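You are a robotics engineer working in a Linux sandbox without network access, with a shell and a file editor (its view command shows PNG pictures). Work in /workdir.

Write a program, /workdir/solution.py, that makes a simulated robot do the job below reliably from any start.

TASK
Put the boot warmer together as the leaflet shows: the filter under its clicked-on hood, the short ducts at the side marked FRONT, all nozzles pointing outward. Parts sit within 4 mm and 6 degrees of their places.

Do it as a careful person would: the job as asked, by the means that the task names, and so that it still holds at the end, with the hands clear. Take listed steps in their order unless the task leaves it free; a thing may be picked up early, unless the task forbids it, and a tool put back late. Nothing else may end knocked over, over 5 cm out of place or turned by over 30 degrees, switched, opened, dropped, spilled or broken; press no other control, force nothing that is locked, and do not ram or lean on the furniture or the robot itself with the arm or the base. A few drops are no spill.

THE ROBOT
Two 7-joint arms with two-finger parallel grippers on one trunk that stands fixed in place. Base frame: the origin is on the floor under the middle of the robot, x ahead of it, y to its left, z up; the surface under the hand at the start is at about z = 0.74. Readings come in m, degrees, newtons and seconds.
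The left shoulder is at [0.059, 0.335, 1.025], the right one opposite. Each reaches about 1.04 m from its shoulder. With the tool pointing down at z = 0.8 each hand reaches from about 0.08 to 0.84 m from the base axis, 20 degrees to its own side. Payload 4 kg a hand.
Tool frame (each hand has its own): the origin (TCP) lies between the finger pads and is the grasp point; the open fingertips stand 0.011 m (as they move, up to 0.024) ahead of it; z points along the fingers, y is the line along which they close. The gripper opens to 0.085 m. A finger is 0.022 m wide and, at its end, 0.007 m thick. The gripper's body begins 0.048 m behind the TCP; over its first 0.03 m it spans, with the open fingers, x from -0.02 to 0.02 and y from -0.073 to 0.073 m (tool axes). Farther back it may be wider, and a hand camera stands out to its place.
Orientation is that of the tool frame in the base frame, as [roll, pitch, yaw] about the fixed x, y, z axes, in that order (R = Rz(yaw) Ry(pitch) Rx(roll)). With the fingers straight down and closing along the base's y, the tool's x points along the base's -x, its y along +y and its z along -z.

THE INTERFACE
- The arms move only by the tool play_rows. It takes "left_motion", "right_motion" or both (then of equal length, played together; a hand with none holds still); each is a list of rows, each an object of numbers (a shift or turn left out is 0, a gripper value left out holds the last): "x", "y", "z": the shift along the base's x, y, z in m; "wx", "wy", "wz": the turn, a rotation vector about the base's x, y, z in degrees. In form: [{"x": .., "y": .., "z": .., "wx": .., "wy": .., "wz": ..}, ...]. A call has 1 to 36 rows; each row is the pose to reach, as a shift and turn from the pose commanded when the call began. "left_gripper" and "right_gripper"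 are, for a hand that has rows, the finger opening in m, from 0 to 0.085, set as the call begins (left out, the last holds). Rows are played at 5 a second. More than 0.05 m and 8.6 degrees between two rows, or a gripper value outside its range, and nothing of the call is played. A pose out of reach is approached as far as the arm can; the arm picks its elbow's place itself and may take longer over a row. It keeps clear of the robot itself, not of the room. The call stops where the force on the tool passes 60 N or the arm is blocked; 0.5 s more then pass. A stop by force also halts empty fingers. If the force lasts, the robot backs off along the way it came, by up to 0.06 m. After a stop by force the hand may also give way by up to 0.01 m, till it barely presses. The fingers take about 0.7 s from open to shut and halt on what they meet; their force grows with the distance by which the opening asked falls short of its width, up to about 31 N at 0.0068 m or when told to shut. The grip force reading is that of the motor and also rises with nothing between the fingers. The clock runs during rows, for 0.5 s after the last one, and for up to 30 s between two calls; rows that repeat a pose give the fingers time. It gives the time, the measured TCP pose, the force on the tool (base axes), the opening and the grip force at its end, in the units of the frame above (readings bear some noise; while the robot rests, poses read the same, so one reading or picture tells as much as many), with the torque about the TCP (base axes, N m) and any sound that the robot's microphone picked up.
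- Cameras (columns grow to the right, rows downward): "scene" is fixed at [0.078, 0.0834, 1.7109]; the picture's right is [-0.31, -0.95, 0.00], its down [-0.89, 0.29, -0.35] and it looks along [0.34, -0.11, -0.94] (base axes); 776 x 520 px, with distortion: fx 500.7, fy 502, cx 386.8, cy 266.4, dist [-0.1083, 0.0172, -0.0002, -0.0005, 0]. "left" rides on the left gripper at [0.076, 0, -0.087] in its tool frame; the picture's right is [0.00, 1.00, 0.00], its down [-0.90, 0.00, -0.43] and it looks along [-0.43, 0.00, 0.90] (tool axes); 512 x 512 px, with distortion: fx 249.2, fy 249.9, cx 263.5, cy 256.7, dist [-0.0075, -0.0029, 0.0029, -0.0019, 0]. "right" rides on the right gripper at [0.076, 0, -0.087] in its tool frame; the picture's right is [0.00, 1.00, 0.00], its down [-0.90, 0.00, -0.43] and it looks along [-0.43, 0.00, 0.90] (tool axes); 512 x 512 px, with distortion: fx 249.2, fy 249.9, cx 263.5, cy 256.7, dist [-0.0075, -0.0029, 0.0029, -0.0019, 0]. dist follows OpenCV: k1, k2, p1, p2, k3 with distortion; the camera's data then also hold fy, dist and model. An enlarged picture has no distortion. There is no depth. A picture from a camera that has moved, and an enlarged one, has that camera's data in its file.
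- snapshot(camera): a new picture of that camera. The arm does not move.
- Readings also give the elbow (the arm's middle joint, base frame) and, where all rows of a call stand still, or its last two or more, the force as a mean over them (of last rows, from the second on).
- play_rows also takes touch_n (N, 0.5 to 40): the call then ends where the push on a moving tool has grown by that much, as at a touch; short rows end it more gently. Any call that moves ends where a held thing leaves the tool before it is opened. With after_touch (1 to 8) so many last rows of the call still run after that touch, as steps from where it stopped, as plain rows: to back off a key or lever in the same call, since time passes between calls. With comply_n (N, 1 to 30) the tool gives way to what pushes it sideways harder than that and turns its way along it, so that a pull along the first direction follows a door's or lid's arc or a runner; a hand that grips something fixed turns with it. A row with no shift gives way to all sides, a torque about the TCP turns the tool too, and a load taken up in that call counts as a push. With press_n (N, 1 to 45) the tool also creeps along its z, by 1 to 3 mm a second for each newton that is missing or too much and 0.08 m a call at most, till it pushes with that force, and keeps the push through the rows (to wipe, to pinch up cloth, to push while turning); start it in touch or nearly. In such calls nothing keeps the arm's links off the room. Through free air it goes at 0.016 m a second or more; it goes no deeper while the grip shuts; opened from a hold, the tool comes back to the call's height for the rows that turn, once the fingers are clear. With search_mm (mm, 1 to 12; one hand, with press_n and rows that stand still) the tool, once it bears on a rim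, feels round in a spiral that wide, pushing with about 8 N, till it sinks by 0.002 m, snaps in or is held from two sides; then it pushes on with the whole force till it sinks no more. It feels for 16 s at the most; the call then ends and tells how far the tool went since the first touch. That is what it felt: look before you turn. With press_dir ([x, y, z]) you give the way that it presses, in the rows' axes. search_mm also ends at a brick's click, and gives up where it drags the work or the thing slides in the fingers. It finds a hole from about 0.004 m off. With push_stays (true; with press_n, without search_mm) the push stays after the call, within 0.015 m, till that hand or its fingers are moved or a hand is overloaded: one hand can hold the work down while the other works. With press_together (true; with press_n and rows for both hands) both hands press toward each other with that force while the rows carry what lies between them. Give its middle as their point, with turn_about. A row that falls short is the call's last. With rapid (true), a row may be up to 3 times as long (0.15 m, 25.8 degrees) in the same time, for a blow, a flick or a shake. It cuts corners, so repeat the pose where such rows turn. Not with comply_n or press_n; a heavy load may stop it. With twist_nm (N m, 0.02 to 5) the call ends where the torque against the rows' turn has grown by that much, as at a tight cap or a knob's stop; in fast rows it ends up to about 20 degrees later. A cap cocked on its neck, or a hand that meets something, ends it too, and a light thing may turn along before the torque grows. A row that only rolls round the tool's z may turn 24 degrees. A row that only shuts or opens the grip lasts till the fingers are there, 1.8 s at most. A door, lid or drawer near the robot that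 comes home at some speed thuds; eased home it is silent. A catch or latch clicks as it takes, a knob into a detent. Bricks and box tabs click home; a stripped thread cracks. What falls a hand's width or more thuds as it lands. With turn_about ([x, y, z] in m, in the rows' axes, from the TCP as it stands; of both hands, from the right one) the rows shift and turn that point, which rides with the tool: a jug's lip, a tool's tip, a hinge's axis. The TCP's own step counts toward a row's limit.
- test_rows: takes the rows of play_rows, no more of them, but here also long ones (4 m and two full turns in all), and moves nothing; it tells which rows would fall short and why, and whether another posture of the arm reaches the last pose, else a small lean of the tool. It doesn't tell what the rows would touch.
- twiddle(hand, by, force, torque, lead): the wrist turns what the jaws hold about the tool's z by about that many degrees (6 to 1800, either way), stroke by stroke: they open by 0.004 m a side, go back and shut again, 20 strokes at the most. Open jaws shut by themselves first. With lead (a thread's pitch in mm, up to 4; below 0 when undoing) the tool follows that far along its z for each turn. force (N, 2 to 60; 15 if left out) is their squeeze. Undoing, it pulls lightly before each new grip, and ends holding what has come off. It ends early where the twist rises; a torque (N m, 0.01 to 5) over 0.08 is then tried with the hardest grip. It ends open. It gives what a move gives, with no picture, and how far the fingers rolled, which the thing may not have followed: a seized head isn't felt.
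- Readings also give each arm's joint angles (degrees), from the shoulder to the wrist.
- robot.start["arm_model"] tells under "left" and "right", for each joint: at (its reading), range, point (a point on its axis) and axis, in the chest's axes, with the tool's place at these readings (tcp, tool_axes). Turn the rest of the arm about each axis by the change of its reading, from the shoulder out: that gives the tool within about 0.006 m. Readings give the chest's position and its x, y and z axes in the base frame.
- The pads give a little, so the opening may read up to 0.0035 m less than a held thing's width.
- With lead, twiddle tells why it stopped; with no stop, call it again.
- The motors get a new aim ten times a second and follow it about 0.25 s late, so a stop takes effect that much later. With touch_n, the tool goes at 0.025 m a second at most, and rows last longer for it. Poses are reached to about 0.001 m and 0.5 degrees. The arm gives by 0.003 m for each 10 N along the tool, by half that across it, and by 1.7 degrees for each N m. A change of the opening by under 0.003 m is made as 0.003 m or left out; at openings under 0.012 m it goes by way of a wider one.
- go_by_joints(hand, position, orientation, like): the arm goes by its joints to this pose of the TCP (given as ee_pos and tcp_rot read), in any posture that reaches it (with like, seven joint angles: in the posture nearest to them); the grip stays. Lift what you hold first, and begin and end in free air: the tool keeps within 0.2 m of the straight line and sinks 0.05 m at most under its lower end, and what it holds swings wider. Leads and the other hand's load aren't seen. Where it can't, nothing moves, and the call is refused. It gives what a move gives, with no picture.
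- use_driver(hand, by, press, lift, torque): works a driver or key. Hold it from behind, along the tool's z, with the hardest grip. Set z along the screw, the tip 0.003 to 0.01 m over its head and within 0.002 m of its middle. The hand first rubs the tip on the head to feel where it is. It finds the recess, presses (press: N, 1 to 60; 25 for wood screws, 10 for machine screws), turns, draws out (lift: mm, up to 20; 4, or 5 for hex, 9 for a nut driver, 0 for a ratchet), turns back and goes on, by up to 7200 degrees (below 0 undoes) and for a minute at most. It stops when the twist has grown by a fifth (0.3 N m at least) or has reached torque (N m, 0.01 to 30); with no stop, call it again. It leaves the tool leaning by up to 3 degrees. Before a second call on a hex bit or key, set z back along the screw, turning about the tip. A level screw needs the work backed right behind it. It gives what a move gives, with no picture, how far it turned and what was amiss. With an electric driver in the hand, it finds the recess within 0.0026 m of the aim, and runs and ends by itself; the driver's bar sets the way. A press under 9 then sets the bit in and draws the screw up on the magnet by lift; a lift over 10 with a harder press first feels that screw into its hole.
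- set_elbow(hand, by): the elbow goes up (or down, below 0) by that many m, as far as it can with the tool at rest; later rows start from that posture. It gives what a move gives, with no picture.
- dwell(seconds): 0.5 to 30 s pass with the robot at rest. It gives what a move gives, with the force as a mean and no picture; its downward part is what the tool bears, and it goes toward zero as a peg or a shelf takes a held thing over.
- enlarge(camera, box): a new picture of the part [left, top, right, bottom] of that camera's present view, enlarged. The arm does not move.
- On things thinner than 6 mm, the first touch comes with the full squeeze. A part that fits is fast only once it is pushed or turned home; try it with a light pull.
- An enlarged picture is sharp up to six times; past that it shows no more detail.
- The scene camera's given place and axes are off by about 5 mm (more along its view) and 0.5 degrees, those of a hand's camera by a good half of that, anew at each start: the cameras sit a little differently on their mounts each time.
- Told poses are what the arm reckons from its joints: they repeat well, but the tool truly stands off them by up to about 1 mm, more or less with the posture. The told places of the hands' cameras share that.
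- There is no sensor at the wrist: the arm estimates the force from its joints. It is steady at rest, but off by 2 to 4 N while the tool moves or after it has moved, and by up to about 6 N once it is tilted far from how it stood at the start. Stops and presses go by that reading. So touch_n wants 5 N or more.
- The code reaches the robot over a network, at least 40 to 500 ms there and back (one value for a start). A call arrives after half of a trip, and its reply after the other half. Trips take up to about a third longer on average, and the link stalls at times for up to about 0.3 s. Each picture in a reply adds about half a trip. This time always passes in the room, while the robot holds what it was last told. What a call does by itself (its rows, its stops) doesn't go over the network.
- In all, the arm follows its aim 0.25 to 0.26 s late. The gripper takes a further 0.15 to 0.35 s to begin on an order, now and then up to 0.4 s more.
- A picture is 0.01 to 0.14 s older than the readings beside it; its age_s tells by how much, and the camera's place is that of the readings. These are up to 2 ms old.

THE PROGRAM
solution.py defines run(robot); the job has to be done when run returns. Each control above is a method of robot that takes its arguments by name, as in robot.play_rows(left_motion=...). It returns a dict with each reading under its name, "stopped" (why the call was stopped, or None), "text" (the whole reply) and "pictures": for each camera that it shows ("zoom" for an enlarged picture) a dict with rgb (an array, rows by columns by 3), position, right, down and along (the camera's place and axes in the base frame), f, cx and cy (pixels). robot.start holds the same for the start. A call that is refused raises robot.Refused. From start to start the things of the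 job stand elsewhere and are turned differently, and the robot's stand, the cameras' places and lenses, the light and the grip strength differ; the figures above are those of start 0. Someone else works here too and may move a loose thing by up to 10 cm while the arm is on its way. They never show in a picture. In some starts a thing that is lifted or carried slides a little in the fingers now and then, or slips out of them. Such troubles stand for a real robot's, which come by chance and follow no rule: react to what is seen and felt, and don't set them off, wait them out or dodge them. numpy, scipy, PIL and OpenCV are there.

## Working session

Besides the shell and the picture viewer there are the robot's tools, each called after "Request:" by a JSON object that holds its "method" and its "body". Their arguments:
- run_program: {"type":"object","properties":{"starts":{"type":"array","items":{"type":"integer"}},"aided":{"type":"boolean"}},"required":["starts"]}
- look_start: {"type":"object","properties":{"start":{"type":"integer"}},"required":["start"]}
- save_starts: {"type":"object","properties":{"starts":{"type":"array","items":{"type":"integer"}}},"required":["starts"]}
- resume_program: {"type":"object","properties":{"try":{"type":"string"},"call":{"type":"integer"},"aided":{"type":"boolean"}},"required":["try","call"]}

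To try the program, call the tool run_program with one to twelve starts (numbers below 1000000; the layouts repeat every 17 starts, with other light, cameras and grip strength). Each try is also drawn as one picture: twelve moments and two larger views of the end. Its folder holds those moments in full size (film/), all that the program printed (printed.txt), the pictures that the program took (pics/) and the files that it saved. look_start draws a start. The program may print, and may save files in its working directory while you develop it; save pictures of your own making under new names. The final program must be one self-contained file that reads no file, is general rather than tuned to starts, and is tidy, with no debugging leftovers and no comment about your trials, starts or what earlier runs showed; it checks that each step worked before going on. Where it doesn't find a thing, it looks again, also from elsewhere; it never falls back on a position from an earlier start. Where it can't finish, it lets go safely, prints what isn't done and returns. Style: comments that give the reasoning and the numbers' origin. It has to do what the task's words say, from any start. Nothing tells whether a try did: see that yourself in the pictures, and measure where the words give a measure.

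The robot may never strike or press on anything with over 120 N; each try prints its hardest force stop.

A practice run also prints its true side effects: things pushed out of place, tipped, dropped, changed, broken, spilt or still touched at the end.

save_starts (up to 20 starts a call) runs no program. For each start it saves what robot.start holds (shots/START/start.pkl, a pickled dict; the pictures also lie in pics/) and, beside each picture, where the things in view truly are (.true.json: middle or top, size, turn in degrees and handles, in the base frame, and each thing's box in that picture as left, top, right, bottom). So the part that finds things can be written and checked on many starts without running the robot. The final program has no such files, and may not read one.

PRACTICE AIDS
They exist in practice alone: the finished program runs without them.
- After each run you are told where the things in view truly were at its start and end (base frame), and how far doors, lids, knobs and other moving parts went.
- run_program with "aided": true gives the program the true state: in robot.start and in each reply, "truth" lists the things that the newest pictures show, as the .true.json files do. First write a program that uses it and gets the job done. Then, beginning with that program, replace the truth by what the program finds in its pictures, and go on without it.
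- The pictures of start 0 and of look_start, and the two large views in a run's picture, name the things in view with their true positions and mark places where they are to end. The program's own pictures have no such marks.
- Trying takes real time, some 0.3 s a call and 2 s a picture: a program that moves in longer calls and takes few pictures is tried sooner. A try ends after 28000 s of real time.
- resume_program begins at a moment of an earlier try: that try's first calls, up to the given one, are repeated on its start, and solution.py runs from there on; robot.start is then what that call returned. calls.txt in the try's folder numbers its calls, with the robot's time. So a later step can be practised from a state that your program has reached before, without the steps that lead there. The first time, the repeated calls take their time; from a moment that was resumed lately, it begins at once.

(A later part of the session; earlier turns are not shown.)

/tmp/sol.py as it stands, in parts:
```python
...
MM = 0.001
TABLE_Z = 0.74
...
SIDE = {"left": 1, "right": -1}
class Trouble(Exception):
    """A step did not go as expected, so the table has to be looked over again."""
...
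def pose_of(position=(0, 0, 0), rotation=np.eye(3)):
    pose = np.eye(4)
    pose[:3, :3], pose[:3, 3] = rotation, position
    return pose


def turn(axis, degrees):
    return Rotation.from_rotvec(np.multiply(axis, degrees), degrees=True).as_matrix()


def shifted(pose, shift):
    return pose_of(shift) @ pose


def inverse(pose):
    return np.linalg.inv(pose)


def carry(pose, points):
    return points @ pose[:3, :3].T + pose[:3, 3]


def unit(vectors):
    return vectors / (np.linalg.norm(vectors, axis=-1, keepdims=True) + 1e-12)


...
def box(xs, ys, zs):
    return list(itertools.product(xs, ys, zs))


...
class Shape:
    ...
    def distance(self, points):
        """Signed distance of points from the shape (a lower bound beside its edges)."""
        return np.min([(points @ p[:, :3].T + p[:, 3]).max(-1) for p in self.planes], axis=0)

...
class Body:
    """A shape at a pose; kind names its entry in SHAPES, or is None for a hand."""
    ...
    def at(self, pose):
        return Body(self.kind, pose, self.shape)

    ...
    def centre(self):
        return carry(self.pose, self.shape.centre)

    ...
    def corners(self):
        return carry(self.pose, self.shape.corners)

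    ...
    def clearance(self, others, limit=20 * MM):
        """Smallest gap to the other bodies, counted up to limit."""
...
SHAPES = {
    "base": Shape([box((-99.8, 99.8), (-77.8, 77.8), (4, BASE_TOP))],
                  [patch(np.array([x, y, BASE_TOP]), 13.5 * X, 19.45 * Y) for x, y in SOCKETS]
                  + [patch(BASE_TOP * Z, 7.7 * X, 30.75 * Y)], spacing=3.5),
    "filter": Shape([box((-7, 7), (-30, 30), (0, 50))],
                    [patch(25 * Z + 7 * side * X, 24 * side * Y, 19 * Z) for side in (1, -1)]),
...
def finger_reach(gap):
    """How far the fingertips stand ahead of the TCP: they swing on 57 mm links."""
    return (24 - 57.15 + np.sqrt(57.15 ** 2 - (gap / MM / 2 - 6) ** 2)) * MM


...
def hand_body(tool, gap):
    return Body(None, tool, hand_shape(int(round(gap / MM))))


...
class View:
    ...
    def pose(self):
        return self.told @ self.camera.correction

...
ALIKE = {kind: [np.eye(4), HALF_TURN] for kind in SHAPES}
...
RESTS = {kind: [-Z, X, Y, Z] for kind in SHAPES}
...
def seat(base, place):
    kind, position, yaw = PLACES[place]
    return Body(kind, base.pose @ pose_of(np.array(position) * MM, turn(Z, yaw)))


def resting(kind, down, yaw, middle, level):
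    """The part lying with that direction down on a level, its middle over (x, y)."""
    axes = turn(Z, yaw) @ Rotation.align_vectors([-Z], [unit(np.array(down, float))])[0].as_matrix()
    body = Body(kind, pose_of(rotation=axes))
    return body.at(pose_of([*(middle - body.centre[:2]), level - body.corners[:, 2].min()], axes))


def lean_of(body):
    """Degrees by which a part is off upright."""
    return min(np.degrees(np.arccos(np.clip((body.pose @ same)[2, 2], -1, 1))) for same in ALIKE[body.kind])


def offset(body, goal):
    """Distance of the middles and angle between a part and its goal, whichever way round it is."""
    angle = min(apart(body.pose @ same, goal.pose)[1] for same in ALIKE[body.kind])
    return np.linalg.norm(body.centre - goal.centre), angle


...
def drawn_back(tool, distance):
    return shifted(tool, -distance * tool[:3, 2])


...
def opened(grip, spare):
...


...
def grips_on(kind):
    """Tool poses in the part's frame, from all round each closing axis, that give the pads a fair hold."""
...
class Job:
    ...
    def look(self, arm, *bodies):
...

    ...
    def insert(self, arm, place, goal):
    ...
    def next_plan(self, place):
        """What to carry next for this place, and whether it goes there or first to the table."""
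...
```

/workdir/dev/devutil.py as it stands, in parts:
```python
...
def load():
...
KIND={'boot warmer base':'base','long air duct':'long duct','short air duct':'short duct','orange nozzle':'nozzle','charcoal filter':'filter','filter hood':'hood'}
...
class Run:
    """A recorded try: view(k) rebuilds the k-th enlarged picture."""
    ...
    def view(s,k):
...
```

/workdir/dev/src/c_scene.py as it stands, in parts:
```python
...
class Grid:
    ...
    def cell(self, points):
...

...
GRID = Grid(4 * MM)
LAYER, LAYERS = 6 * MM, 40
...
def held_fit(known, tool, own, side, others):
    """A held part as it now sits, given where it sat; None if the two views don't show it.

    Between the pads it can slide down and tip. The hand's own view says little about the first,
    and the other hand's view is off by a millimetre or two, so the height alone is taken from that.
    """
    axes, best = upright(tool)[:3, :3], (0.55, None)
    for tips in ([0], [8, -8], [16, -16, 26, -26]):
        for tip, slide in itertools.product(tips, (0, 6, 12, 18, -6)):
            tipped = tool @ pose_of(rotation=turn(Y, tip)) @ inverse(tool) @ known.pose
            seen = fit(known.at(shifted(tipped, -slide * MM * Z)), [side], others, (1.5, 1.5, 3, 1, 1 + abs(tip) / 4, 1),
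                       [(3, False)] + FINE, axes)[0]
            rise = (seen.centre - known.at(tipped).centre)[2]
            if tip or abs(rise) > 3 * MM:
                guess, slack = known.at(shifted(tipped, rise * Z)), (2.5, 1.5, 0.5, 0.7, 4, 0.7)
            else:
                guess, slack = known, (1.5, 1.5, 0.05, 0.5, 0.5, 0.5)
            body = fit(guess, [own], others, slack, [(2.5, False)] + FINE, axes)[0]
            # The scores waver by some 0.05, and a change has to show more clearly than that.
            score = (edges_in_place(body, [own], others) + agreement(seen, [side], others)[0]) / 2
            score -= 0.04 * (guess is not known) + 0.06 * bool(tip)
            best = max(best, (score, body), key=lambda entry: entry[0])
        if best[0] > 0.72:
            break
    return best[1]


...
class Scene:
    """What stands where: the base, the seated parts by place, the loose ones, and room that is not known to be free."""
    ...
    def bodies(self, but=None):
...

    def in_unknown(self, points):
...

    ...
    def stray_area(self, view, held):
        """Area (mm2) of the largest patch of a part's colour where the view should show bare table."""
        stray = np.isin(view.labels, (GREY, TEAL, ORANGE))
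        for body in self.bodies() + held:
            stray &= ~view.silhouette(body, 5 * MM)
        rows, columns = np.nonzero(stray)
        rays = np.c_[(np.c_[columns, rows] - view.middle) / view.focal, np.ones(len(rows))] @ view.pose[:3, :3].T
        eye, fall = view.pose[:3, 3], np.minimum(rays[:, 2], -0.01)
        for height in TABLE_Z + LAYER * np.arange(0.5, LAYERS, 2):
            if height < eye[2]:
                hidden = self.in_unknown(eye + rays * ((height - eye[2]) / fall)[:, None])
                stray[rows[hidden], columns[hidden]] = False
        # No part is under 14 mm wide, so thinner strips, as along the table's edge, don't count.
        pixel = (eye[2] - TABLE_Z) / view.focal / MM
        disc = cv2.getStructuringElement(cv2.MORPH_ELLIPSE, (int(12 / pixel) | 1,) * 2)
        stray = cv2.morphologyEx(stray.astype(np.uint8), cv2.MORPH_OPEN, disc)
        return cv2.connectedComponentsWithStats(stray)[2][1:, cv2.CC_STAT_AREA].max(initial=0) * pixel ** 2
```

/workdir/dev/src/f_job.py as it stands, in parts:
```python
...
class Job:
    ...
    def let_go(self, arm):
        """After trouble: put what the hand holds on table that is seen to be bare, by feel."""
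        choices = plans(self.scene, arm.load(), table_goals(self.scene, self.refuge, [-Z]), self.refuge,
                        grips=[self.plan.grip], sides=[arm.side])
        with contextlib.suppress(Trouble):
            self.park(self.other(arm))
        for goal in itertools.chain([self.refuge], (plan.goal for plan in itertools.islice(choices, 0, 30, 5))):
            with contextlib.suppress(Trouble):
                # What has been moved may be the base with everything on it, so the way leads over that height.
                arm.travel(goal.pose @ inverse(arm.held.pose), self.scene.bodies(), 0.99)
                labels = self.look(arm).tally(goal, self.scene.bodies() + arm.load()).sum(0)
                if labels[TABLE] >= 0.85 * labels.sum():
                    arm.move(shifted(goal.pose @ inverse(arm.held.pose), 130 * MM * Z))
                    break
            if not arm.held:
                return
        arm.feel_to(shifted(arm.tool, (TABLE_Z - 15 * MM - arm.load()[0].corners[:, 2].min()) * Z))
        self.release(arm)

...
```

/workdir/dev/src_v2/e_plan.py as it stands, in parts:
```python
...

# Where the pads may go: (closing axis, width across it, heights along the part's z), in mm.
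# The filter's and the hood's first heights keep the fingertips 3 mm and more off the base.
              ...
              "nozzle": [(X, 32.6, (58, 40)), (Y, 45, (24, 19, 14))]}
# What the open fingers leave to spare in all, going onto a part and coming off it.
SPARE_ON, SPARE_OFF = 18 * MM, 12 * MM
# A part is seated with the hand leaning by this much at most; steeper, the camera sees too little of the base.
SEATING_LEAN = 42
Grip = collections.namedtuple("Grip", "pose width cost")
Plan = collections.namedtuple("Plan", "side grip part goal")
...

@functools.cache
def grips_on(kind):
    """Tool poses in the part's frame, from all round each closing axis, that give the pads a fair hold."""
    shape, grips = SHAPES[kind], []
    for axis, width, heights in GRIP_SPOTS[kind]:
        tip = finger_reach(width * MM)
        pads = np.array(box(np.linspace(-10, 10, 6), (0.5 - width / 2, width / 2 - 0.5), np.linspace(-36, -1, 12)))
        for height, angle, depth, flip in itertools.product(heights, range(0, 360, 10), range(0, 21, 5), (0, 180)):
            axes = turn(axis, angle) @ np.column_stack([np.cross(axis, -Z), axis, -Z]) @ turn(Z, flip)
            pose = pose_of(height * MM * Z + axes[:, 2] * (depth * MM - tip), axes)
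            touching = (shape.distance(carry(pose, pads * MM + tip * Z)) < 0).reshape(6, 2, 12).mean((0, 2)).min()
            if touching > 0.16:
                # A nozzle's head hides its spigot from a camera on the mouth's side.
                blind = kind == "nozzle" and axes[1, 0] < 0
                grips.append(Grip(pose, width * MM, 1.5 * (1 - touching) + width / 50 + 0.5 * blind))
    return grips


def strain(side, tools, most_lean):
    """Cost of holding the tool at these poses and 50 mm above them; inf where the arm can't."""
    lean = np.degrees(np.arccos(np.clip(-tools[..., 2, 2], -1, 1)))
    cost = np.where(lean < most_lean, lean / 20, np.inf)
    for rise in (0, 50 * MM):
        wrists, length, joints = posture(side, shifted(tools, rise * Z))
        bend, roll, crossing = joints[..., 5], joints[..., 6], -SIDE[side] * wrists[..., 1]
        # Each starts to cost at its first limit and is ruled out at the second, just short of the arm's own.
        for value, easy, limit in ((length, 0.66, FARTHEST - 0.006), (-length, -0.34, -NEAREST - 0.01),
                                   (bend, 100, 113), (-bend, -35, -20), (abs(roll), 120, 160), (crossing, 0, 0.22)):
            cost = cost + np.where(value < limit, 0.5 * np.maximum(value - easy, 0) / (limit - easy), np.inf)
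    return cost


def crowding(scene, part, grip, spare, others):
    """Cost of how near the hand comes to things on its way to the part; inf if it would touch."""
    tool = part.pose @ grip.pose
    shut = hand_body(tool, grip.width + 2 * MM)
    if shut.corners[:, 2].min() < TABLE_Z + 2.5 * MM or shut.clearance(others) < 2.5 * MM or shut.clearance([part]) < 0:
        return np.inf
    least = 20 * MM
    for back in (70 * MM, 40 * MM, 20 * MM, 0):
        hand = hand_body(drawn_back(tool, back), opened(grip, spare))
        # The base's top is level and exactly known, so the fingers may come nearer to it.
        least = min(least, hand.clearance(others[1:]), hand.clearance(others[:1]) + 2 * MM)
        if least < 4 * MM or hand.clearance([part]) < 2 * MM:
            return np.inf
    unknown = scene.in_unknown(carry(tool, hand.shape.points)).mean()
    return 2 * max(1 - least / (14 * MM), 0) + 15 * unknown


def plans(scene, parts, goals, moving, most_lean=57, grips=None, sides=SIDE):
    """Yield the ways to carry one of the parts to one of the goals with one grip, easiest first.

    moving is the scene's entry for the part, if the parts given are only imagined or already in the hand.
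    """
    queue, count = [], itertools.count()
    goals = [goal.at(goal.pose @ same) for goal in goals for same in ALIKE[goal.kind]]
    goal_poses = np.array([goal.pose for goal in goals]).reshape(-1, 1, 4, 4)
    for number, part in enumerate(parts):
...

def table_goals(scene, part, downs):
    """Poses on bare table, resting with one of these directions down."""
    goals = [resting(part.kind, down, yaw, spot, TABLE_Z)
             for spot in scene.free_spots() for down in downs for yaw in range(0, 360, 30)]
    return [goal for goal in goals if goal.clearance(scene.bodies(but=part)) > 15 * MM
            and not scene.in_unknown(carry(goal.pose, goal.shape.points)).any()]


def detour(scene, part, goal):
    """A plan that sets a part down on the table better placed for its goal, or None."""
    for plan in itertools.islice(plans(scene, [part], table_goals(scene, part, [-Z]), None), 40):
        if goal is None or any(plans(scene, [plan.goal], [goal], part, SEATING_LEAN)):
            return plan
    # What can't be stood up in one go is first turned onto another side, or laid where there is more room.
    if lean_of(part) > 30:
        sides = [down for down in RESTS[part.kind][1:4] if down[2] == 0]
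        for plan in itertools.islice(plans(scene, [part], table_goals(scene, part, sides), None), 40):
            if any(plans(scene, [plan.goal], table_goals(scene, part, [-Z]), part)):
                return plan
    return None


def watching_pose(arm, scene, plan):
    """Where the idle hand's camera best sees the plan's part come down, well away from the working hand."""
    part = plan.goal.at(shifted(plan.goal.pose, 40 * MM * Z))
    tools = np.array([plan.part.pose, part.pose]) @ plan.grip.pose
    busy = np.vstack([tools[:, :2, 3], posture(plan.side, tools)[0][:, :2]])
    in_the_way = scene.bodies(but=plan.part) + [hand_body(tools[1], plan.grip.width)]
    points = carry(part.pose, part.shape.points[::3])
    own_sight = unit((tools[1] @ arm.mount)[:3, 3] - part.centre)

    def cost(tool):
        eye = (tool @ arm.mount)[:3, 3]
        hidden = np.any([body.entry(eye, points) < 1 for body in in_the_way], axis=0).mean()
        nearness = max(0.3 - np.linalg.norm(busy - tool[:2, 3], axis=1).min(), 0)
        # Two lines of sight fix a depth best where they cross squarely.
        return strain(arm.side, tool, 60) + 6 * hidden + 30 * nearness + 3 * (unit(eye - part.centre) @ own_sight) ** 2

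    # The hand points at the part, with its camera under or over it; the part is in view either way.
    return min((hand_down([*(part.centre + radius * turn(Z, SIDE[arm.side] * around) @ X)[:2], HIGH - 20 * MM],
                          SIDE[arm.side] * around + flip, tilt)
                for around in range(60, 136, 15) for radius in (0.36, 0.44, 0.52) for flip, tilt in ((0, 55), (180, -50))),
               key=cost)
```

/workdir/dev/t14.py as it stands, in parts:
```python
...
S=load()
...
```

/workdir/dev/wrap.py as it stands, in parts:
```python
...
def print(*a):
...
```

View /tmp/m.png

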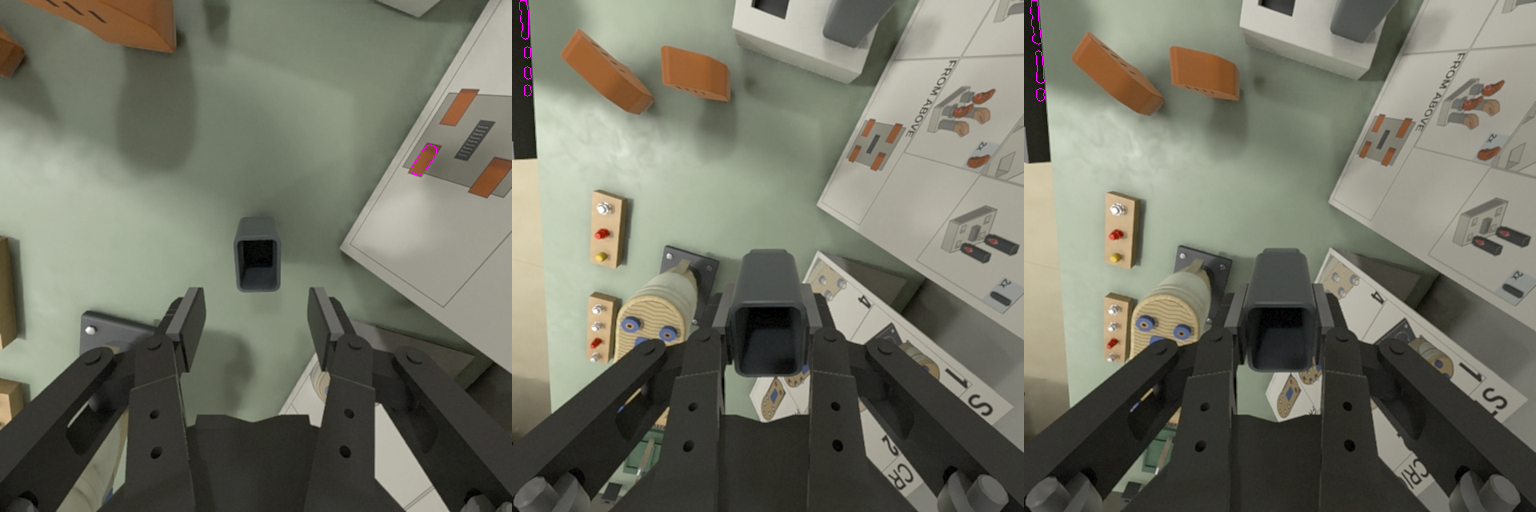

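```bash
cd /workdir && ls shots | head -30 | tr '\n' ' '; python3 - <<'E'
import json,glob
import sys; sys.path.insert(0,'dev')
from devutil import KIND
for n in range(17):
    seen={}
    for f in glob.glob(f'shots/{n}/pics/*.true.json'):
        d=json.load(open(f))
        if n==0 and not seen: print(str(d)[:600])
        for t in (d['things'] if isinstance(d,dict) and 'things' in d else d):
            if t['name'] not in KIND: seen[(t['name'],tuple(t.get('centre') or t.get('top')))]=t
    print(n,[(k[0][:14],[round(x,2) for x in k[1]],[round(x,2) for x in t.get('size',[])]) for k,t in seen.items()][:6],len(seen))
E
```

```text
0 1 10 11 12 13 14 15 16 2 3 4 5 6 7 8 9 {'time_s': 0.0, 'things': [{'name': 'boot warmer base', 'centre': [0.524, 0.057, 0.768], 'size': [0.2, 0.156, 0.056], 'yaw': -173.0, 'tilt': 0, 'foot_top_z': [0.74, 0.796], 'box': [278, 171, 387, 291]}, {'name': 'long air duct', 'centre': [0.55, 0.181, 0.8], 'size': [0.033, 0.045, 0.121], 'yaw': -88.0, 'tilt': 0, 'foot_top_z': [0.74, 0.861], 'box': [250, 205, 282, 252]}, {'name': 'orange nozzle', 'centre': [0.441, 0.187, 0.784], 'size': [0.033, 0.068, 0.088], 'yaw': -84.0, 'tilt': 0, 'foot_top_z': [0.74, 0.828], 'box': [266, 265, 292, 297]}, {'name': 'long air duct', 'centre': [0.518, -0.12, 0
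0 [('silver stud', [0.36, -0.34, 0.76], [0.02, 0.02, 0.02]), ('red heel stud', [0.36, -0.38, 0.77], [0.02, 0.02, 0.02]), ('short stud blo', [0.36, -0.38, 0.75], [0.13, 0.04, 0.02]), ('yellow toe cle', [0.36, -0.42, 0.76], [0.01, 0.01, 0.02]), ('boot warmer le', [0.79, 0.0, 0.87], [0.42, 0.19, 0.27])] 5
1 [('silver stud', [0.31, -0.39, 0.76], [0.02, 0.02, 0.02]), ('red heel stud', [0.31, -0.43, 0.77], [0.02, 0.02, 0.02]), ('short stud blo', [0.31, -0.43, 0.75], [0.13, 0.04, 0.02]), ('boot warmer le', [0.75, -0.08, 0.87], [0.42, 0.19, 0.27]), ('yellow toe cle', [0.31, -0.47, 0.76], [0.01, 0.01, 0.02])] 5
2 [('boot warmer le', [0.79, 0.1, 0.87], [0.42, 0.19, 0.27]), ('silver stud', [0.36, -0.34, 0.76], [0.02, 0.02, 0.02]), ('red heel stud', [0.36, -0.38, 0.77], [0.02, 0.02, 0.02]), ('short stud blo', [0.36, -0.38, 0.75], [0.13, 0.04, 0.02]), ('yellow toe cle', [0.36, -0.42, 0.76], [0.01, 0.01, 0.02])] 5
3 [('silver stud', [0.36, -0.34, 0.76], [0.02, 0.02, 0.02]), ('red heel stud', [0.36, -0.38, 0.77], [0.02, 0.02, 0.02]), ('short stud blo', [0.36, -0.38, 0.75], [0.13, 0.04, 0.02]), ('yellow toe cle', [0.36, -0.42, 0.76], [0.01, 0.01, 0.02])] 4
4 [('silver stud', [0.36, -0.48, 0.76], [0.02, 0.02, 0.02]), ('red heel stud', [0.36, -0.53, 0.77], [0.02, 0.02, 0.02]), ('boot warmer le', [0.77, -0.12, 0.87], [0.42, 0.19, 0.27]), ('short stud blo', [0.36, -0.53, 0.75], [0.13, 0.04, 0.02]), ('yellow toe cle', [0.36, -0.57, 0.76], [0.01, 0.01, 0.02])] 5
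5 [('boot warmer le', [0.87, 0.16, 0.87], [0.42, 0.19, 0.27])] 1
6 [('silver stud', [0.31, -0.48, 0.76], [0.02, 0.02, 0.02]), ('red heel stud', [0.31, -0.53, 0.77], [0.02, 0.02, 0.02]), ('short stud blo', [0.31, -0.53, 0.75], [0.13, 0.04, 0.02]), ('yellow toe cle', [0.31, -0.57, 0.76], [0.01, 0.01, 0.02]), ('silver stud', [0.31, -0.69, 0.76], [0.02, 0.02, 0.02])] 5
7 [('silver stud', [0.41, -0.28, 0.76], [0.02, 0.02, 0.02]), ('red heel stud', [0.41, -0.33, 0.77], [0.02, 0.02, 0.02]), ('short stud blo', [0.41, -0.33, 0.75], [0.13, 0.04, 0.02]), ('yellow toe cle', [0.41, -0.38, 0.76], [0.01, 0.01, 0.02]), ('boot warmer le', [0.82, 0.12, 0.87], [0.42, 0.19, 0.27])] 5
8 [('silver stud', [0.36, -0.48, 0.76], [0.02, 0.02, 0.02]), ('red heel stud', [0.36, -0.53, 0.77], [0.02, 0.02, 0.02]), ('short stud blo', [0.36, -0.53, 0.75], [0.13, 0.04, 0.02]), ('yellow toe cle', [0.36, -0.57, 0.76], [0.01, 0.01, 0.02]), ('boot warmer le', [0.74, -0.2, 0.87], [0.42, 0.19, 0.27])] 5
9 [('silver stud', [0.77, -0.34, 0.76], [0.02, 0.02, 0.02]), ('red heel stud', [0.81, -0.37, 0.77], [0.02, 0.02, 0.02])] 2
10 [('boot warmer le', [0.72, 0.04, 0.87], [0.42, 0.19, 0.27]), ('silver stud', [0.31, -0.39, 0.76], [0.02, 0.02, 0.02]), ('red heel stud', [0.31, -0.43, 0.77], [0.02, 0.02, 0.02]), ('short stud blo', [0.31, -0.43, 0.75], [0.13, 0.04, 0.02]), ('yellow toe cle', [0.31, -0.47, 0.76], [0.01, 0.01, 0.02])] 5
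11 [('silver stud', [0.77, -0.34, 0.76], [0.02, 0.02, 0.02]), ('red heel stud', [0.81, -0.37, 0.77], [0.02, 0.02, 0.02]), ('short stud blo', [0.81, -0.37, 0.75], [0.13, 0.04, 0.02])] 3
12 [('silver stud', [0.36, -0.28, 0.76], [0.02, 0.02, 0.02]), ('red heel stud', [0.36, -0.33, 0.77], [0.02, 0.02, 0.02]), ('short stud blo', [0.36, -0.33, 0.75], [0.13, 0.04, 0.02]), ('boot warmer le', [0.78, 0.01, 0.87], [0.42, 0.19, 0.27]), ('yellow toe cle', [0.36, -0.38, 0.76], [0.01, 0.01, 0.02])] 5
13 [('silver stud', [0.31, -0.39, 0.76], [0.02, 0.02, 0.02]), ('red heel stud', [0.31, -0.43, 0.77], [0.02, 0.02, 0.02]), ('boot warmer le', [0.72, -0.07, 0.87], [0.42, 0.19, 0.27]), ('short stud blo', [0.31, -0.43, 0.75], [0.13, 0.04, 0.02]), ('yellow toe cle', [0.31, -0.47, 0.76], [0.01, 0.01, 0.02])] 5
14 [('boot warmer le', [0.77, 0.29, 0.87], [0.42, 0.19, 0.27])] 1
15 [('boot warmer le', [0.72, 0.05, 0.87], [0.42, 0.19, 0.27]), ('silver stud', [0.31, -0.39, 0.76], [0.02, 0.02, 0.02])] 2
16 [('silver stud', [0.36, -0.28, 0.76], [0.02, 0.02, 0.02]), ('red heel stud', [0.36, -0.33, 0.77], [0.02, 0.02, 0.02]), ('short stud blo', [0.36, -0.33, 0.75], [0.13, 0.04, 0.02]), ('yellow toe cle', [0.36, -0.38, 0.76], [0.01, 0.01, 0.02]), ('boot warmer le', [0.78, 0.02, 0.87], [0.42, 0.19, 0.27])] 5
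```

```bash
cd /workdir && ls runs | tr '\n' ' '; echo; for d in runs/01*; do n=$(grep -c "left the tool\|slipped" $d/log.txt 2>/dev/null); echo -n "$(basename $d):$n "; done; echo; grep -h "left the tool" runs/*/log.txt | cut -c1-200
```

```text
002_start2 003_start2 004_start2 005_start2 006_start2 007_start2 008_start0 008_start5 009_start102 009_start103 009_start105 009_start106 009_start107 009_start108 009_start109 009_start110 009_start111 009_start113 009_start116 009_start117 010_start0 010_start2 011_start17 011_start19 011_start22 011_start26 012_start18 012_start20 012_start21 012_start23 012_start24 012_start25 012_start28 012_start31 
010_start0:0 010_start2:0 011_start17:0 011_start19:0 011_start22:0 011_start26:0 012_start18:0 012_start20:8 012_start21:0 012_start23:0 012_start24:0 012_start25:0 012_start28:0 012_start31:0 
[ 155.3 c90 p30]    play {} z [329.3, 15.0, 803.4] F [1.7, 0.6, -1.6] stopped in row 4 (left hand): the held thing left the tool; the commanded pose is now the   
[ 426.4 c244 p71]    play {} z [623.2, 187.3, 977.7] F [1.8, 0.7, -0.6] stopped in row 10 (left hand): the held thing left the tool; the commanded pose is now the HEARD thud 
[ 539.1 c287 p79]    play {} z [639.7, -130.5, 972.9] F [0.2, -0.7, 0.7] stopped in row 6 (right hand): the held thing left the tool; the commanded pose is now the HEARD thud 
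[ 539.1 c287 p79] PRINT Looking again: the right hand did not get through: stopped in row 6 (right hand): the held thing left the tool; the commanded pose is now the measured one.
[ 925.9 c495 p131]    play {} z [455.5, 131.6, 950.1] F [1.2, 1.6, 0.5] stopped in row 16 (left hand): the held thing left the tool; the commanded pose is now the HEARD thud 
```

```bash
cd /workdir/dev && export OMP_NUM_THREADS=1 && python3 - <<'E'
p='src/c_scene.py'; s=open(p).read()
s=s.replace('''        for height in TABLE_Z + LAYER * np.arange(0.5, LAYERS, 2):
            if height < eye[2]:
                hidden = self.in_unknown(eye + rays * ((height - eye[2]) / fall)[:, None])
                stray[rows[hidden], columns[hidden]] = False
''','''        for layer in range(0, min(LAYERS, int((eye[2] - TABLE_Z) / LAYER)), 2):
            cells = GRID.cell(eye + rays * ((TABLE_Z + (layer + 0.5) * LAYER - eye[2]) / fall)[:, None])
            hidden = ndimage.binary_dilation(self.unknown[layer], iterations=2)[cells]
            stray[rows[hidden], columns[hidden]] = False
''')
s=s.replace("for tip, slide in itertools.product(tips, (0, 6, 12, 18, -6)):","for tip, slide in itertools.product(tips, (0, 6, 12, 18, 24, 30, -6)):")
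open(p,'w').write(s)
E
cat > mkscenes.py <<'E'
from devutil import *
from multiprocessing import Pool
S=load(); cv2.setNumThreads(1)
def one(name):
    R=Run(S,name); views=[R.view(k) for k in (7,9,11,13,15,17)]; last=R.view(19)
    for v in views: v.camera.error=[i['error'] for k,i in R.info.items() if k>18 and i['side']==v.side][0]
    sc=S.Scene(views,last.bodies[0],[])
    return name,sc.base.pose,[(b.kind,b.pose) for b in sc.loose],np.packbits(sc.unknown),sc.unknown.shape
names=[os.path.basename(d) for d in sorted(glob.glob('/workdir/runs/01[12]_*'))]
with Pool(2) as p: out=p.map(one,names)
for o in out: print(o[0],len(o[2]))
pickle.dump(out,open('scenes.pkl','wb'))
E
time python3 mkscenes.py; python3 t14.py 012_start23
```

```text
011_start17 10
011_start19 10
011_start22 10
011_start26 10
012_start18 10
012_start20 10
012_start21 10
012_start23 10
012_start24 10
012_start25 10
012_start28 10
012_start31 10
012_start23 []
real	1m24.576s
user	2m29.381s
sys	0m1.190s
```

```bash
cd /workdir/dev && export OMP_NUM_THREADS=1 && cat > t19.py <<'E'
# recovery planning from random falls
from devutil import *
import time,collections
from multiprocessing import Pool
S=load(); cv2.setNumThreads(1)
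SCN=pickle.load(open('scenes.pkl','rb'))
def scene_of(i):
    name,bp,loose,unk,shape=SCN[i%len(SCN)]
    sc=S.Scene.__new__(S.Scene); sc.base=S.Body('base',bp); sc.loose=[S.Body(*b) for b in loose]; sc.seated={}
    sc.unknown=np.unpackbits(unk)[:np.prod(shape)].reshape(shape).astype(bool); return sc
def case(seed):
    rng=np.random.default_rng(seed); sc=scene_of(seed); place=int(rng.integers(10))
    for p in range(place+1):
        g=S.seat(sc.base,p); part=[b for b in sc.loose if b.kind==g.kind]; part=part[rng.integers(len(part))]; sc.loose.remove(part)
        if p<place: sc.seated[p]=g
    rests=S.RESTS[g.kind][1:]
    for _ in range(200):
        r=int(rng.integers(len(rests))); xy=part.centre[:2]+(g.centre-part.centre)[:2]*rng.uniform()**2+rng.normal(0,.035,2); yaw=rng.uniform(0,360)
        for level in (S.TABLE_Z,S.TABLE_Z+.056):
            b=S.resting(g.kind,rests[r],yaw,xy,level)
            if level>.75 and (abs(S.carry(S.inverse(sc.base.pose),b.centre)[:2])>[.09,.07]).any(): continue
            if b.clearance(sc.bodies()[level>.75:])>0.0005 and not sc.in_unknown(b.centre+[0,0,0]):
                sc.loose.append(b); return sc,place,b,r+1
    return None
def desc(p):
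    a=p.part.pose@p.grip.pose; b=p.goal.pose@p.grip.pose; l=lambda t:int(round(np.degrees(np.arcsin(-t[2,0]))))
    return f"{p.part.kind[:2]}{S.lean_of(p.part):.0f}>{S.lean_of(p.goal):.0f}:{p.side[0]}w{p.grip.width*1e3:.0f}t{l(a)}/{l(b)}"
def one(seed):
    c=case(seed)
    if not c: return None
    sc,place,b,r=c; t0=time.time(); J=S.Job.__new__(S.Job); J.scene=sc; s=[]; ok=False; onb=b.corners[:,2].min()>.76
    head=f'{seed} place {place} {b.kind} rest {r} {"ON BASE " if onb else ""}gap {b.clearance(sc.bodies(but=b)[onb:],.05)*1e3:.0f}'
    try:
        for p in range(place,10):
            for _ in range(8):
                plan,direct=J.next_plan(p); sc.loose.remove(plan.part)
                if not direct or S.lean_of(plan.part)>5 or plan.part is b: s.append(desc(plan))
                if direct: sc.seated[p]=plan.goal; break
                sc.loose.append(plan.goal)
            else: raise S.Trouble('loop')
            if all(S.lean_of(x)<5 and x is not b for x in sc.loose): break
        ok=True
    except S.Trouble as e: s.append(str(e))
    return b.kind,r,ok,len(s),f'{head}: '+' '.join(s)+f' t {time.time()-t0:.0f}'
if __name__=='__main__':
    seeds=range(*map(int,sys.argv[1].split('-'))) if '-' in sys.argv[1] else [int(a) for a in sys.argv[1:]]
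    st=collections.defaultdict(list)
    with Pool(2) as p:
        for o in p.imap(one,seeds):
            if o:
                st[o[:2]].append(o[2:4])
                if not o[2] or o[3]>3 or '-' not in sys.argv[1]: print(o[4],flush=True)
    for k in sorted(st): print(k,f'{sum(a for a,b in st[k])}/{len(st[k])}',np.round(np.mean([b for a,b in st[k]]),1),end='; ')
E
time timeout 560 python3 t19.py 0-80
```

```text
multiprocessing.pool.RemoteTraceback: 
"""
Traceback (most recent call last):
  File "/workdir/dev/t19.py", line 32, in one
    head=f'{seed} place {place} {b.kind} rest {r} {"ON BASE " if onb else ""}gap {b.clearance(sc.bodies(but=b)[onb:],.05)*1e3:.0f}'
                                                                                              ~~~~~~~~~~~~~~~~^^^^^^
TypeError: slice indices must be integers or None or have an __index__ method
"""

The above exception was the direct cause of the following exception:

Traceback (most recent call last):
  File "/workdir/dev/t19.py", line 49, in <module>
    for o in p.imap(one,seeds):
             ~~~~~~^^^^^^^^^^^
TypeError: slice indices must be integers or None or have an __index__ method

real	0m0.580s
user	0m0.536s
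sys	0m0.052s
```

```bash
cd /workdir/dev && export OMP_NUM_THREADS=1 && sed -i 's/onb=b.corners\[:,2\].min()>.76/onb=int(b.corners[:,2].min()>.76)/; s/sc.bodies()\[level>.75:\]/sc.bodies()[int(level>.75):]/' t19.py && time timeout 560 python3 t19.py 0-80
```

```text
0 place 8 nozzle rest 1 gap 9: found no way to take hold of a nozzle t 17
2 place 8 nozzle rest 3 gap 8: found no way to take hold of a nozzle t 2
3 place 8 nozzle rest 6 gap 50: found no way to take hold of a nozzle t 14
4 place 7 nozzle rest 6 gap 34: found no way to take hold of a nozzle t 14
5 place 6 nozzle rest 3 gap 48: found no way to take hold of a nozzle t 13
7 place 9 nozzle rest 6 gap 29: found no way to take hold of a nozzle t 9
8 place 7 nozzle rest 3 gap 8: found no way to take hold of a nozzle t 2
10 place 7 nozzle rest 5 gap 26: found no way to take hold of a nozzle t 11
12 place 6 nozzle rest 1 gap 41: found no way to take hold of a nozzle t 13
13 place 8 nozzle rest 6 gap 50: found no way to take hold of a nozzle t 20
15 place 9 nozzle rest 2 gap 47: found no way to take hold of a nozzle t 24
18 place 8 nozzle rest 6 gap 5: found no way to take hold of a nozzle t 14
20 place 8 nozzle rest 2 gap 46: found no way to take hold of a nozzle t 20
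22 place 7 nozzle rest 1 gap 1: found no way to take hold of a nozzle t 16
26 place 8 nozzle rest 3 gap 5: found no way to take hold of a nozzle t 2
28 place 6 nozzle rest 6 gap 21: found no way to take hold of a nozzle t 15
32 place 8 nozzle rest 2 gap 40: found no way to take hold of a nozzle t 17
33 place 8 nozzle rest 2 gap 47: found no way to take hold of a nozzle t 15
real	9m20.012s
user	0m0.424s
sys	0m0.082s
```

```bash
cd /workdir/dev && export OMP_NUM_THREADS=1 && pkill -f t19.py; cat > t20.py <<'E'
from devutil import *
import collections
S=load(); MM=S.MM
kind=sys.argv[1]; part=S.Body(kind,np.eye(4)); rests=S.RESTS[kind]
print(len(S.grips_on(kind)))
for g in S.grips_on(kind):
    pass
tab=collections.defaultdict(list)
for g in S.grips_on(kind):
    if S.hand_body(g.pose,g.width+2*MM).clearance([part])<0: continue
    if min(S.hand_body(S.drawn_back(g.pose,b*MM),S.opened(g,S.SPARE_ON)).clearance([part]) for b in (70,40,20,0))<2*MM: continue
    ok=[]
    for r,d in enumerate(rests):
        b=S.resting(kind,d,0,np.zeros(2),0); t=b.pose@g.pose; lean=np.degrees(np.arccos(-t[2,2]))
        if lean<57 and S.hand_body(t,g.width+2*MM).corners[:,2].min()>2.5*MM: ok.append(r)
    ang=int(round(np.degrees(np.arctan2(g.pose[0,2]+g.pose[1,2],-g.pose[2,2]))))
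    for a in ok:
        for b in ok:
            if a<b: tab[(a,b)].append((round(g.width*1e3),ang))
print([ (r,round(S.lean_of(S.resting(kind,d,0,np.zeros(2),0)))) for r,d in enumerate(rests)])
for k in sorted(tab): print(k,dict(collections.Counter(tab[k])))
E
for k in nozzle hood filter "short duct"; do echo $k; python3 t20.py "$k"; done
```

```text
nozzle
1719
[(0, 0), (1, 90), (2, 90), (3, 90), (4, 69), (5, 124), (6, 162)]
(0, 4) {(33, -50): 18, (33, -40): 16, (33, -30): 16, (33, -20): 14}
(1, 6) {(45, 140): 6, (45, 130): 6}
(2, 6) {(45, -130): 6, (45, -140): 6}
(3, 5) {(33, 100): 8, (33, 110): 10, (33, 120): 10, (33, 90): 4, (33, 130): 6, (33, 140): 6}
(3, 6) {(33, 110): 9, (33, 120): 10, (33, 130): 6, (33, 140): 6}
(5, 6) {(33, 110): 9, (33, 120): 10, (33, 180): 5, (33, 130): 6, (33, 140): 6, (33, 150): 6, (33, 160): 6, (33, 170): 8, (45, -180): 12}
hood
1800
[(0, 0), (1, 90), (2, 90), (3, 180)]
(0, 1) {(71, 50): 1, (71, 40): 2}
(0, 2) {(25, 40): 4, (25, 50): 4}
(1, 3) {(71, 140): 2, (71, 130): 2}
(2, 3) {(25, 130): 4, (25, 140): 4}
filter
2093
[(0, 0), (1, 90), (2, 90)]
(0, 2) {(14, 40): 18, (14, 50): 20}
short duct
2160
[(0, 0), (1, 90), (2, 90), (3, 180)]
(0, 1) {(45, 50): 12, (45, 40): 12}
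(0, 2) {(33, 40): 18, (33, 50): 18}
(1, 3) {(45, 140): 12, (45, 130): 11}
(2, 3) {(33, 130): 17, (33, 140): 18}
```

```bash
cd /workdir/dev && export OMP_NUM_THREADS=1 && cp -r src src_v3 && python3 - <<'E'
p='src/e_plan.py'; s=open(p).read()
a=s.index("# Where the pads may go"); b=s.index("# What the open fingers")
s=s[:a]+'''# Where the pads may go: (closing axis, width across it, spots (y, z) midway between the pads), in mm.
# The filter's and the hood's first spots keep the fingertips 3 mm and more off the base.
GRIP_SPOTS = {"filter": [(X, 14, [(0, 47), (0, 25), (0, 3)]), (Y, 60, [(0, 40), (0, 25), (0, 10)])],
              "hood": [(X, 25, [(0, 15), (0, 6)]), (Y, 71, [(0, 15), (0, 10), (0, 6)])],
              "long duct": [(X, 32.6, [(0, 107), (0, 68), (0, 30)]), (Y, 44.6, [(0, 107), (0, 68), (0, 30)])],
              "short duct": [(X, 32.6, [(0, 52), (0, 41), (0, 30)]), (Y, 44.6, [(0, 52), (0, 41), (0, 30)])],
              "nozzle": [(X, 32.6, [(0, 58), (0, 40)]), (Y, 45, [(0, 24), (0, 19), (0, 14)])]}
# Poorer holds, for parts that have fallen over. The nozzle's last is across the two slopes of its neck.
MAKESHIFT_SPOTS = {"filter": [(Z, 50, [(-20, 25), (0, 25), (20, 25)]), (Y, 60, [(0, 45), (0, 5)])],
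                   "hood": [(Z, 21, [(-25, 10.5), (0, 10.5), (25, 10.5)]), (X, 25, [(-25, 10.5), (25, 10.5)])],
                   "long duct": [],
                   "short duct": [(Z, 66, [(0, 33)])],
                   "nozzle": [(X, 32.6, [(-15, 62), (-28, 73), (0, 25)]), (unit(np.array([0, 33, 20.8])), 45, [(-6.5, 54)])]}
'''+s[b:]
a=s.index("@functools.cache\ndef grips_on"); b=s.index("def strain")
s=s[:a]+'''@functools.cache
def grips_on(kind):
    """Tool poses in the part's frame, from all round each closing axis, that give the pads a fair hold."""
    shape, grips = SHAPES[kind], []
    for makeshift, table in enumerate((GRIP_SPOTS, MAKESHIFT_SPOTS)):
        for axis, width, spots in table[kind]:
            tip, edge = finger_reach(width * MM), Y if axis[0] else X
            pads = np.array(box(np.linspace(-10, 10, 6), (1 - width / 2, width / 2 - 1), np.linspace(-36, -1, 12)))
            depths = range(0, 16, 3) if makeshift else range(0, 21, 5)
            for spot, angle, depth, flip in itertools.product(spots, range(0, 360, 10), depths, (0, 180)):
                axes = turn(axis, angle) @ np.column_stack([edge, axis, np.cross(edge, axis)]) @ turn(Z, flip)
                pose = pose_of(np.array([0, *spot]) * MM + axes[:, 2] * (depth * MM - tip), axes)
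                touching = (shape.distance(carry(pose, pads * MM + tip * Z)) < 0).reshape(6, 2, 12).mean((0, 2)).min()
                if touching > (0.11 if makeshift else 0.16):
                    # A nozzle's head hides its spigot from a camera on the mouth's side.
                    blind = kind == "nozzle" and axes[1, 0] < 0
                    grips.append(Grip(pose, width * MM, 1.5 * (1 - touching) + width / 50 + blind + 1.5 * makeshift))
    return grips


'''+s[b:]
open(p,'w').write(s)
E
for k in nozzle hood filter "short duct"; do echo $k; python3 t20.py "$k"; done
```

```text
nozzle
3447
[(0, 0), (1, 90), (2, 90), (3, 90), (4, 69), (5, 124), (6, 162)]
(0, 1) {(45, 58): 2}
(0, 2) {(45, -20): 2}
(0, 3) {(33, 40): 20, (33, 50): 20}
(0, 4) {(33, -50): 46, (33, -40): 38, (33, -30): 36, (33, -20): 34}
(1, 6) {(45, 140): 6, (45, 130): 6}
(2, 6) {(45, -130): 6, (45, -140): 6}
(3, 5) {(33, 100): 44, (33, 110): 46, (33, 120): 46, (33, 90): 38, (33, 130): 42, (33, 140): 36, (33, 70): 19, (33, 80): 26}
(3, 6) {(33, 110): 29, (33, 120): 34, (33, 130): 32, (33, 140): 30}
(5, 6) {(33, 110): 29, (33, 120): 34, (33, 180): 15, (33, 130): 32, (33, 140): 30, (33, 150): 24, (33, 160): 22, (33, 170): 20, (45, 180): 12}
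hood
3960
[(0, 0), (1, 90), (2, 90), (3, 180)]
(0, 1) {(71, 50): 1, (71, 40): 2}
(0, 2) {(25, 40): 6, (25, 50): 4}
(1, 2) {(21, 90): 14}
(1, 3) {(71, 140): 2, (71, 130): 2}
(2, 3) {(25, 130): 4, (25, 140): 6}
filter
4205
[(0, 0), (1, 90), (2, 90)]
(0, 2) {(14, 40): 18, (14, 50): 20}
short duct
2592
[(0, 0), (1, 90), (2, 90), (3, 180)]
(0, 1) {(45, 50): 12, (45, 40): 12}
(0, 2) {(33, 40): 18, (33, 50): 18}
(1, 2) {(66, 90): 12}
(1, 3) {(45, 140): 12, (45, 130): 11}
(2, 3) {(33, 130): 17, (33, 140): 18}
```

```bash
cd /workdir/dev && export OMP_NUM_THREADS=1 && python3 - <<'E'
p='src/e_plan.py'; s=open(p).read()
s=s.replace("depths = range(0, 16, 3) if makeshift else range(0, 21, 5)","depths = range(-8, 15, 2) if makeshift else range(0, 21, 5)")
a=s.index("MAKESHIFT_SPOTS = "); b=s.index("# What the open fingers")
s=s[:a]+'''MAKESHIFT_SPOTS = {"filter": [(Z, 50, [(-15, 25), (15, 25)]), (Y, 60, [(0, 35), (0, 15)])],
                   "hood": [(Z, 21, [(-22, 10.5), (22, 10.5)]), (X, 25, [(-22, 10.5), (22, 10.5)]), (Y, 71, [(0, 10.5)])],
                   "long duct": [],
                   "short duct": [(Z, 66, [(0, 33)])],
                   "nozzle": [(X, 32.6, [(-15, 62), (-28, 73), (0, 25)]),
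                              (unit(np.array([0, 33, 20.8])), 45, [(-4, 50), (-6.5, 54)])]}
'''+s[b:]
s=s.replace("shut.corners[:, 2].min() < TABLE_Z + 2.5 * MM or","shut.corners[:, 2].min() < TABLE_Z + 1.5 * MM or")
a=s.index("def plans("); b=s.index("def table_goals")
s=s[:a]+'''def efforts(side, poses, grips, most_lean):
    """The strain of each grip (columns) on a part at each pose (rows); inf also where a fingertip is in the table."""
    tools = np.array(poses)[:, None] @ np.array([grip.pose for grip in grips])
    widths, up = np.array([grip.width for grip in grips]), tools[..., 2, :]
    lowest = up[..., 3] + finger_reach(widths) * up[..., 2] - 11 * MM * abs(up[..., 0]) - widths / 2 * abs(up[..., 1])
    possible = (lowest > TABLE_Z) & (-up[..., 2] > np.cos(np.radians(most_lean)))
    costs = np.full(possible.shape, np.inf)
    costs[possible] = strain(side, tools[possible], most_lean)
    return costs


def plans(scene, parts, goals, moving, most_lean=MOST_LEAN, held=None):
    """Yield the ways to carry one of the parts to one of the goals with one grip, easiest first.

    moving is the scene's entry for the part, if the parts given are only imagined.
    held is the plan by which the part has been taken, if it is already in the hand.
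    """
    goals = [goal.at(goal.pose @ same) for goal in goals for same in ALIKE[goal.kind]]
    grips = [held.grip] if held else grips_on(parts[0].kind)
    options = []
    for (number, part), side in itertools.product(enumerate(parts), [held.side] if held else SIDE):
        taking = np.array([grip.cost for grip in grips]) + (0 if held else efforts(side, [part.pose], grips, MOST_LEAN)[0])
        usable = np.flatnonzero(np.isfinite(taking))
        if goals and len(usable):
            poses = np.array([goal.pose for goal in goals])
            # Leaning away from the camera puts it right over the part, where it can't see the underside.
            away = np.maximum(poses[:, 2] @ np.array([grips[u].pose[:, 0] for u in usable]).T, 0)
            costs = taking[usable] + efforts(side, poses, [grips[u] for u in usable], most_lean) + 3 * away
            options += [(costs[g, u], number, usable[u], g, side) for g, u in np.argwhere(np.isfinite(costs))]

    @functools.cache
    def others(number):
        """The things round a part, or None if it lies under one of them and can't be lifted."""
        part = parts[number]
        bodies = scene.bodies(but=moving or part)
        lifted = (part.at(shifted(part.pose, rise * MM * Z)) for rise in (20, 40, 70))
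        return bodies if held or all(body.clearance(bodies) > -MM for body in lifted) else None

    @functools.cache
    def crowd(number, choice):
        if others(number) is None:
            return np.inf
        return 0 if held else crowding(scene, parts[number], grips[choice], SPARE_ON, others(number))

    # The collision tests are slow and only add to a cost, so they are made in the order of the costs so far.
    tested = []
    for cost, number, choice, goal, side in sorted(options) + [(np.inf,) * 5]:
        while tested and tested[0][0] <= cost:
            yield heapq.heappop(tested)[-1]
        if np.isfinite(cost) and np.isfinite(crowd(number, choice)):
            cost += crowd(number, choice) + crowding(scene, goals[goal], grips[choice], SPARE_OFF, others(number))
            if np.isfinite(cost):
                heapq.heappush(tested, (cost, number, choice, goal, side,
                                        Plan(side, grips[choice], parts[number], goals[goal])))


'''+s[b:]
s=s.replace('''# A part is seated with the hand leaning by this much at most; steeper, the camera sees too little of the base.
SEATING_LEAN = 42''','''# The hand leans by 57 degrees at most, which lets one move turn a part onto its next side. Seating a part
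# it leans by 42 at most; beyond that the camera sees too little of the base.
MOST_LEAN, SEATING_LEAN = 57, 42''')
a=s.index("def detour("); b=s.index("def watching_pose")
s=s[:a]+'''def detour(scene, part, goal):
    """A plan that sets a part down on the table, a move nearer to its goal (or just aside), or None.

    A fallen part may need several: from its head onto a side, from there upright, each time turned to suit the next.
    """
    onward, most_lean = goal and [goal], SEATING_LEAN
    for lowest, highest in ((-1, 1), (1, 100), (100, 181)):
        downs = [down for down in RESTS[part.kind] if lowest < lean_of(resting(part.kind, down, 0, 0, 0)) < highest]
        goals = table_goals(scene, part, downs)
        if onward:
            # Only the ways round from which some grip leads on are worth a closer look.
            goals = [body for body in goals if not np.isinf(crowdless(body, onward, most_lean))]
        for plan in plans(scene, [part], goals, None):
            return plan
        onward, most_lean = goal and goals, MOST_LEAN
    return None


'''+s[b:]
open(p,'w').write(s)
E
sed -i 's/>2.5\*MM: ok/>1.5*MM: ok/' t20.py; for k in nozzle hood filter; do echo $k; python3 t20.py "$k"; done
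```

```text
nozzle
6007
[(0, 0), (1, 90), (2, 90), (3, 90), (4, 69), (5, 124), (6, 162)]
(0, 1) {(45, 58): 18}
(0, 2) {(45, -20): 18}
(0, 3) {(33, 40): 44, (33, 50): 44}
(0, 4) {(33, -50): 80, (33, -40): 74, (33, -30): 66, (33, -20): 62}
(1, 6) {(45, 140): 9, (45, 130): 12}
(2, 6) {(45, -130): 12, (45, -140): 9}
(3, 5) {(33, 100): 80, (33, 110): 82, (33, 120): 82, (33, 90): 74, (33, 130): 78, (33, 140): 72, (33, 70): 49, (33, 80): 60}
(3, 6) {(33, 110): 59, (33, 120): 70, (33, 130): 66, (33, 140): 64}
(5, 6) {(33, 110): 59, (33, 120): 70, (33, 180): 29, (33, 130): 66, (33, 140): 64, (33, 150): 54, (33, 160): 48, (33, 170): 36, (45, 180): 18}
hood
6012
[(0, 0), (1, 90), (2, 90), (3, 180)]
(0, 1) {(71, 50): 7, (71, 40): 8}
(0, 2) {(25, 40): 26, (25, 50): 22}
(1, 2) {(21, 90): 54}
(1, 3) {(71, 140): 8, (71, 130): 7}
(2, 3) {(25, 130): 22, (25, 140): 26}
filter
5165
[(0, 0), (1, 90), (2, 90)]
(0, 1) {(60, 50): 12, (60, 40): 3}
(0, 2) {(14, 40): 18, (14, 50): 20}
(1, 2) {(50, 90): 15}
```

```bash
cd /workdir/dev && export OMP_NUM_THREADS=1 && python3 - <<'E'
p='src/e_plan.py'; s=open(p).read()
a=s.index("def detour("); b=s.index("def watching_pose")
s=s[:a]+'''def detour(scene, part, goal):
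    """A plan that sets a part down on the table, a move nearer to its goal (or just aside); None if there is none.

    A fallen part may need several: from its head onto a side and from there upright, each turned to suit the next.
    """
    onward, most_lean = [goal], SEATING_LEAN
    for least, most in ((0, 5), (5, 100), (100, 181)):
        if lean_of(part) < least:
            break
        downs = [down for down in RESTS[part.kind] if least <= lean_of(resting(part.kind, down, 0, 0, 0)) < most]
        goals = untried = table_goals(scene, part, downs)
        while plan := next(plans(scene, [part], untried, None), None):
            if goal is None or any(plans(scene, [plan.goal], onward, part, most_lean)):
                return plan
            untried = [body for body in untried if offset(body, plan.goal)[1] > 5]
        onward, most_lean = goals, MOST_LEAN
    return None


'''+s[b:]
s=s.replace('''        if goals and len(usable):''','''        if len(goals) and len(usable):''')
open(p,'w').write(s)
p='src/f_job.py'; s=open(p).read()
s=s.replace('''        choices = plans(self.scene, arm.load(), table_goals(self.scene, self.refuge, [-Z]), self.refuge,
                        grips=[self.plan.grip], sides=[arm.side])''','''        choices = plans(self.scene, arm.load(), table_goals(self.scene, self.refuge, [-Z]), self.refuge, held=self.plan)''')
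open(p,'w').write(s)
E
time timeout 560 python3 t19.py 0-60
```

```text
59 place 7 nozzle rest 1 gap 5: found no way to take hold of a nozzle t 3
('filter', 1) 1/1 1.0; ('filter', 2) 6/6 1.3; ('hood', 1) 1/1 2.0; ('hood', 2) 2/2 1.0; ('hood', 3) 3/3 2.0; ('long duct', 1) 2/2 2.0; ('long duct', 2) 1/1 1.0; ('long duct', 3) 4/4 2.0; ('nozzle', 1) 5/6 1.7; ('nozzle', 2) 4/4 1.5; ('nozzle', 3) 6/6 1.5; ('nozzle', 4) 2/2 1.0; ('nozzle', 5) 4/4 2.0; ('nozzle', 6) 7/7 2.0; ('short duct', 1) 5/5 1.8; ('short duct', 2) 3/3 1.7; ('short duct', 3) 3/3 2.0; 
real	5m26.183s
user	10m29.090s
sys	0m0.919s
```

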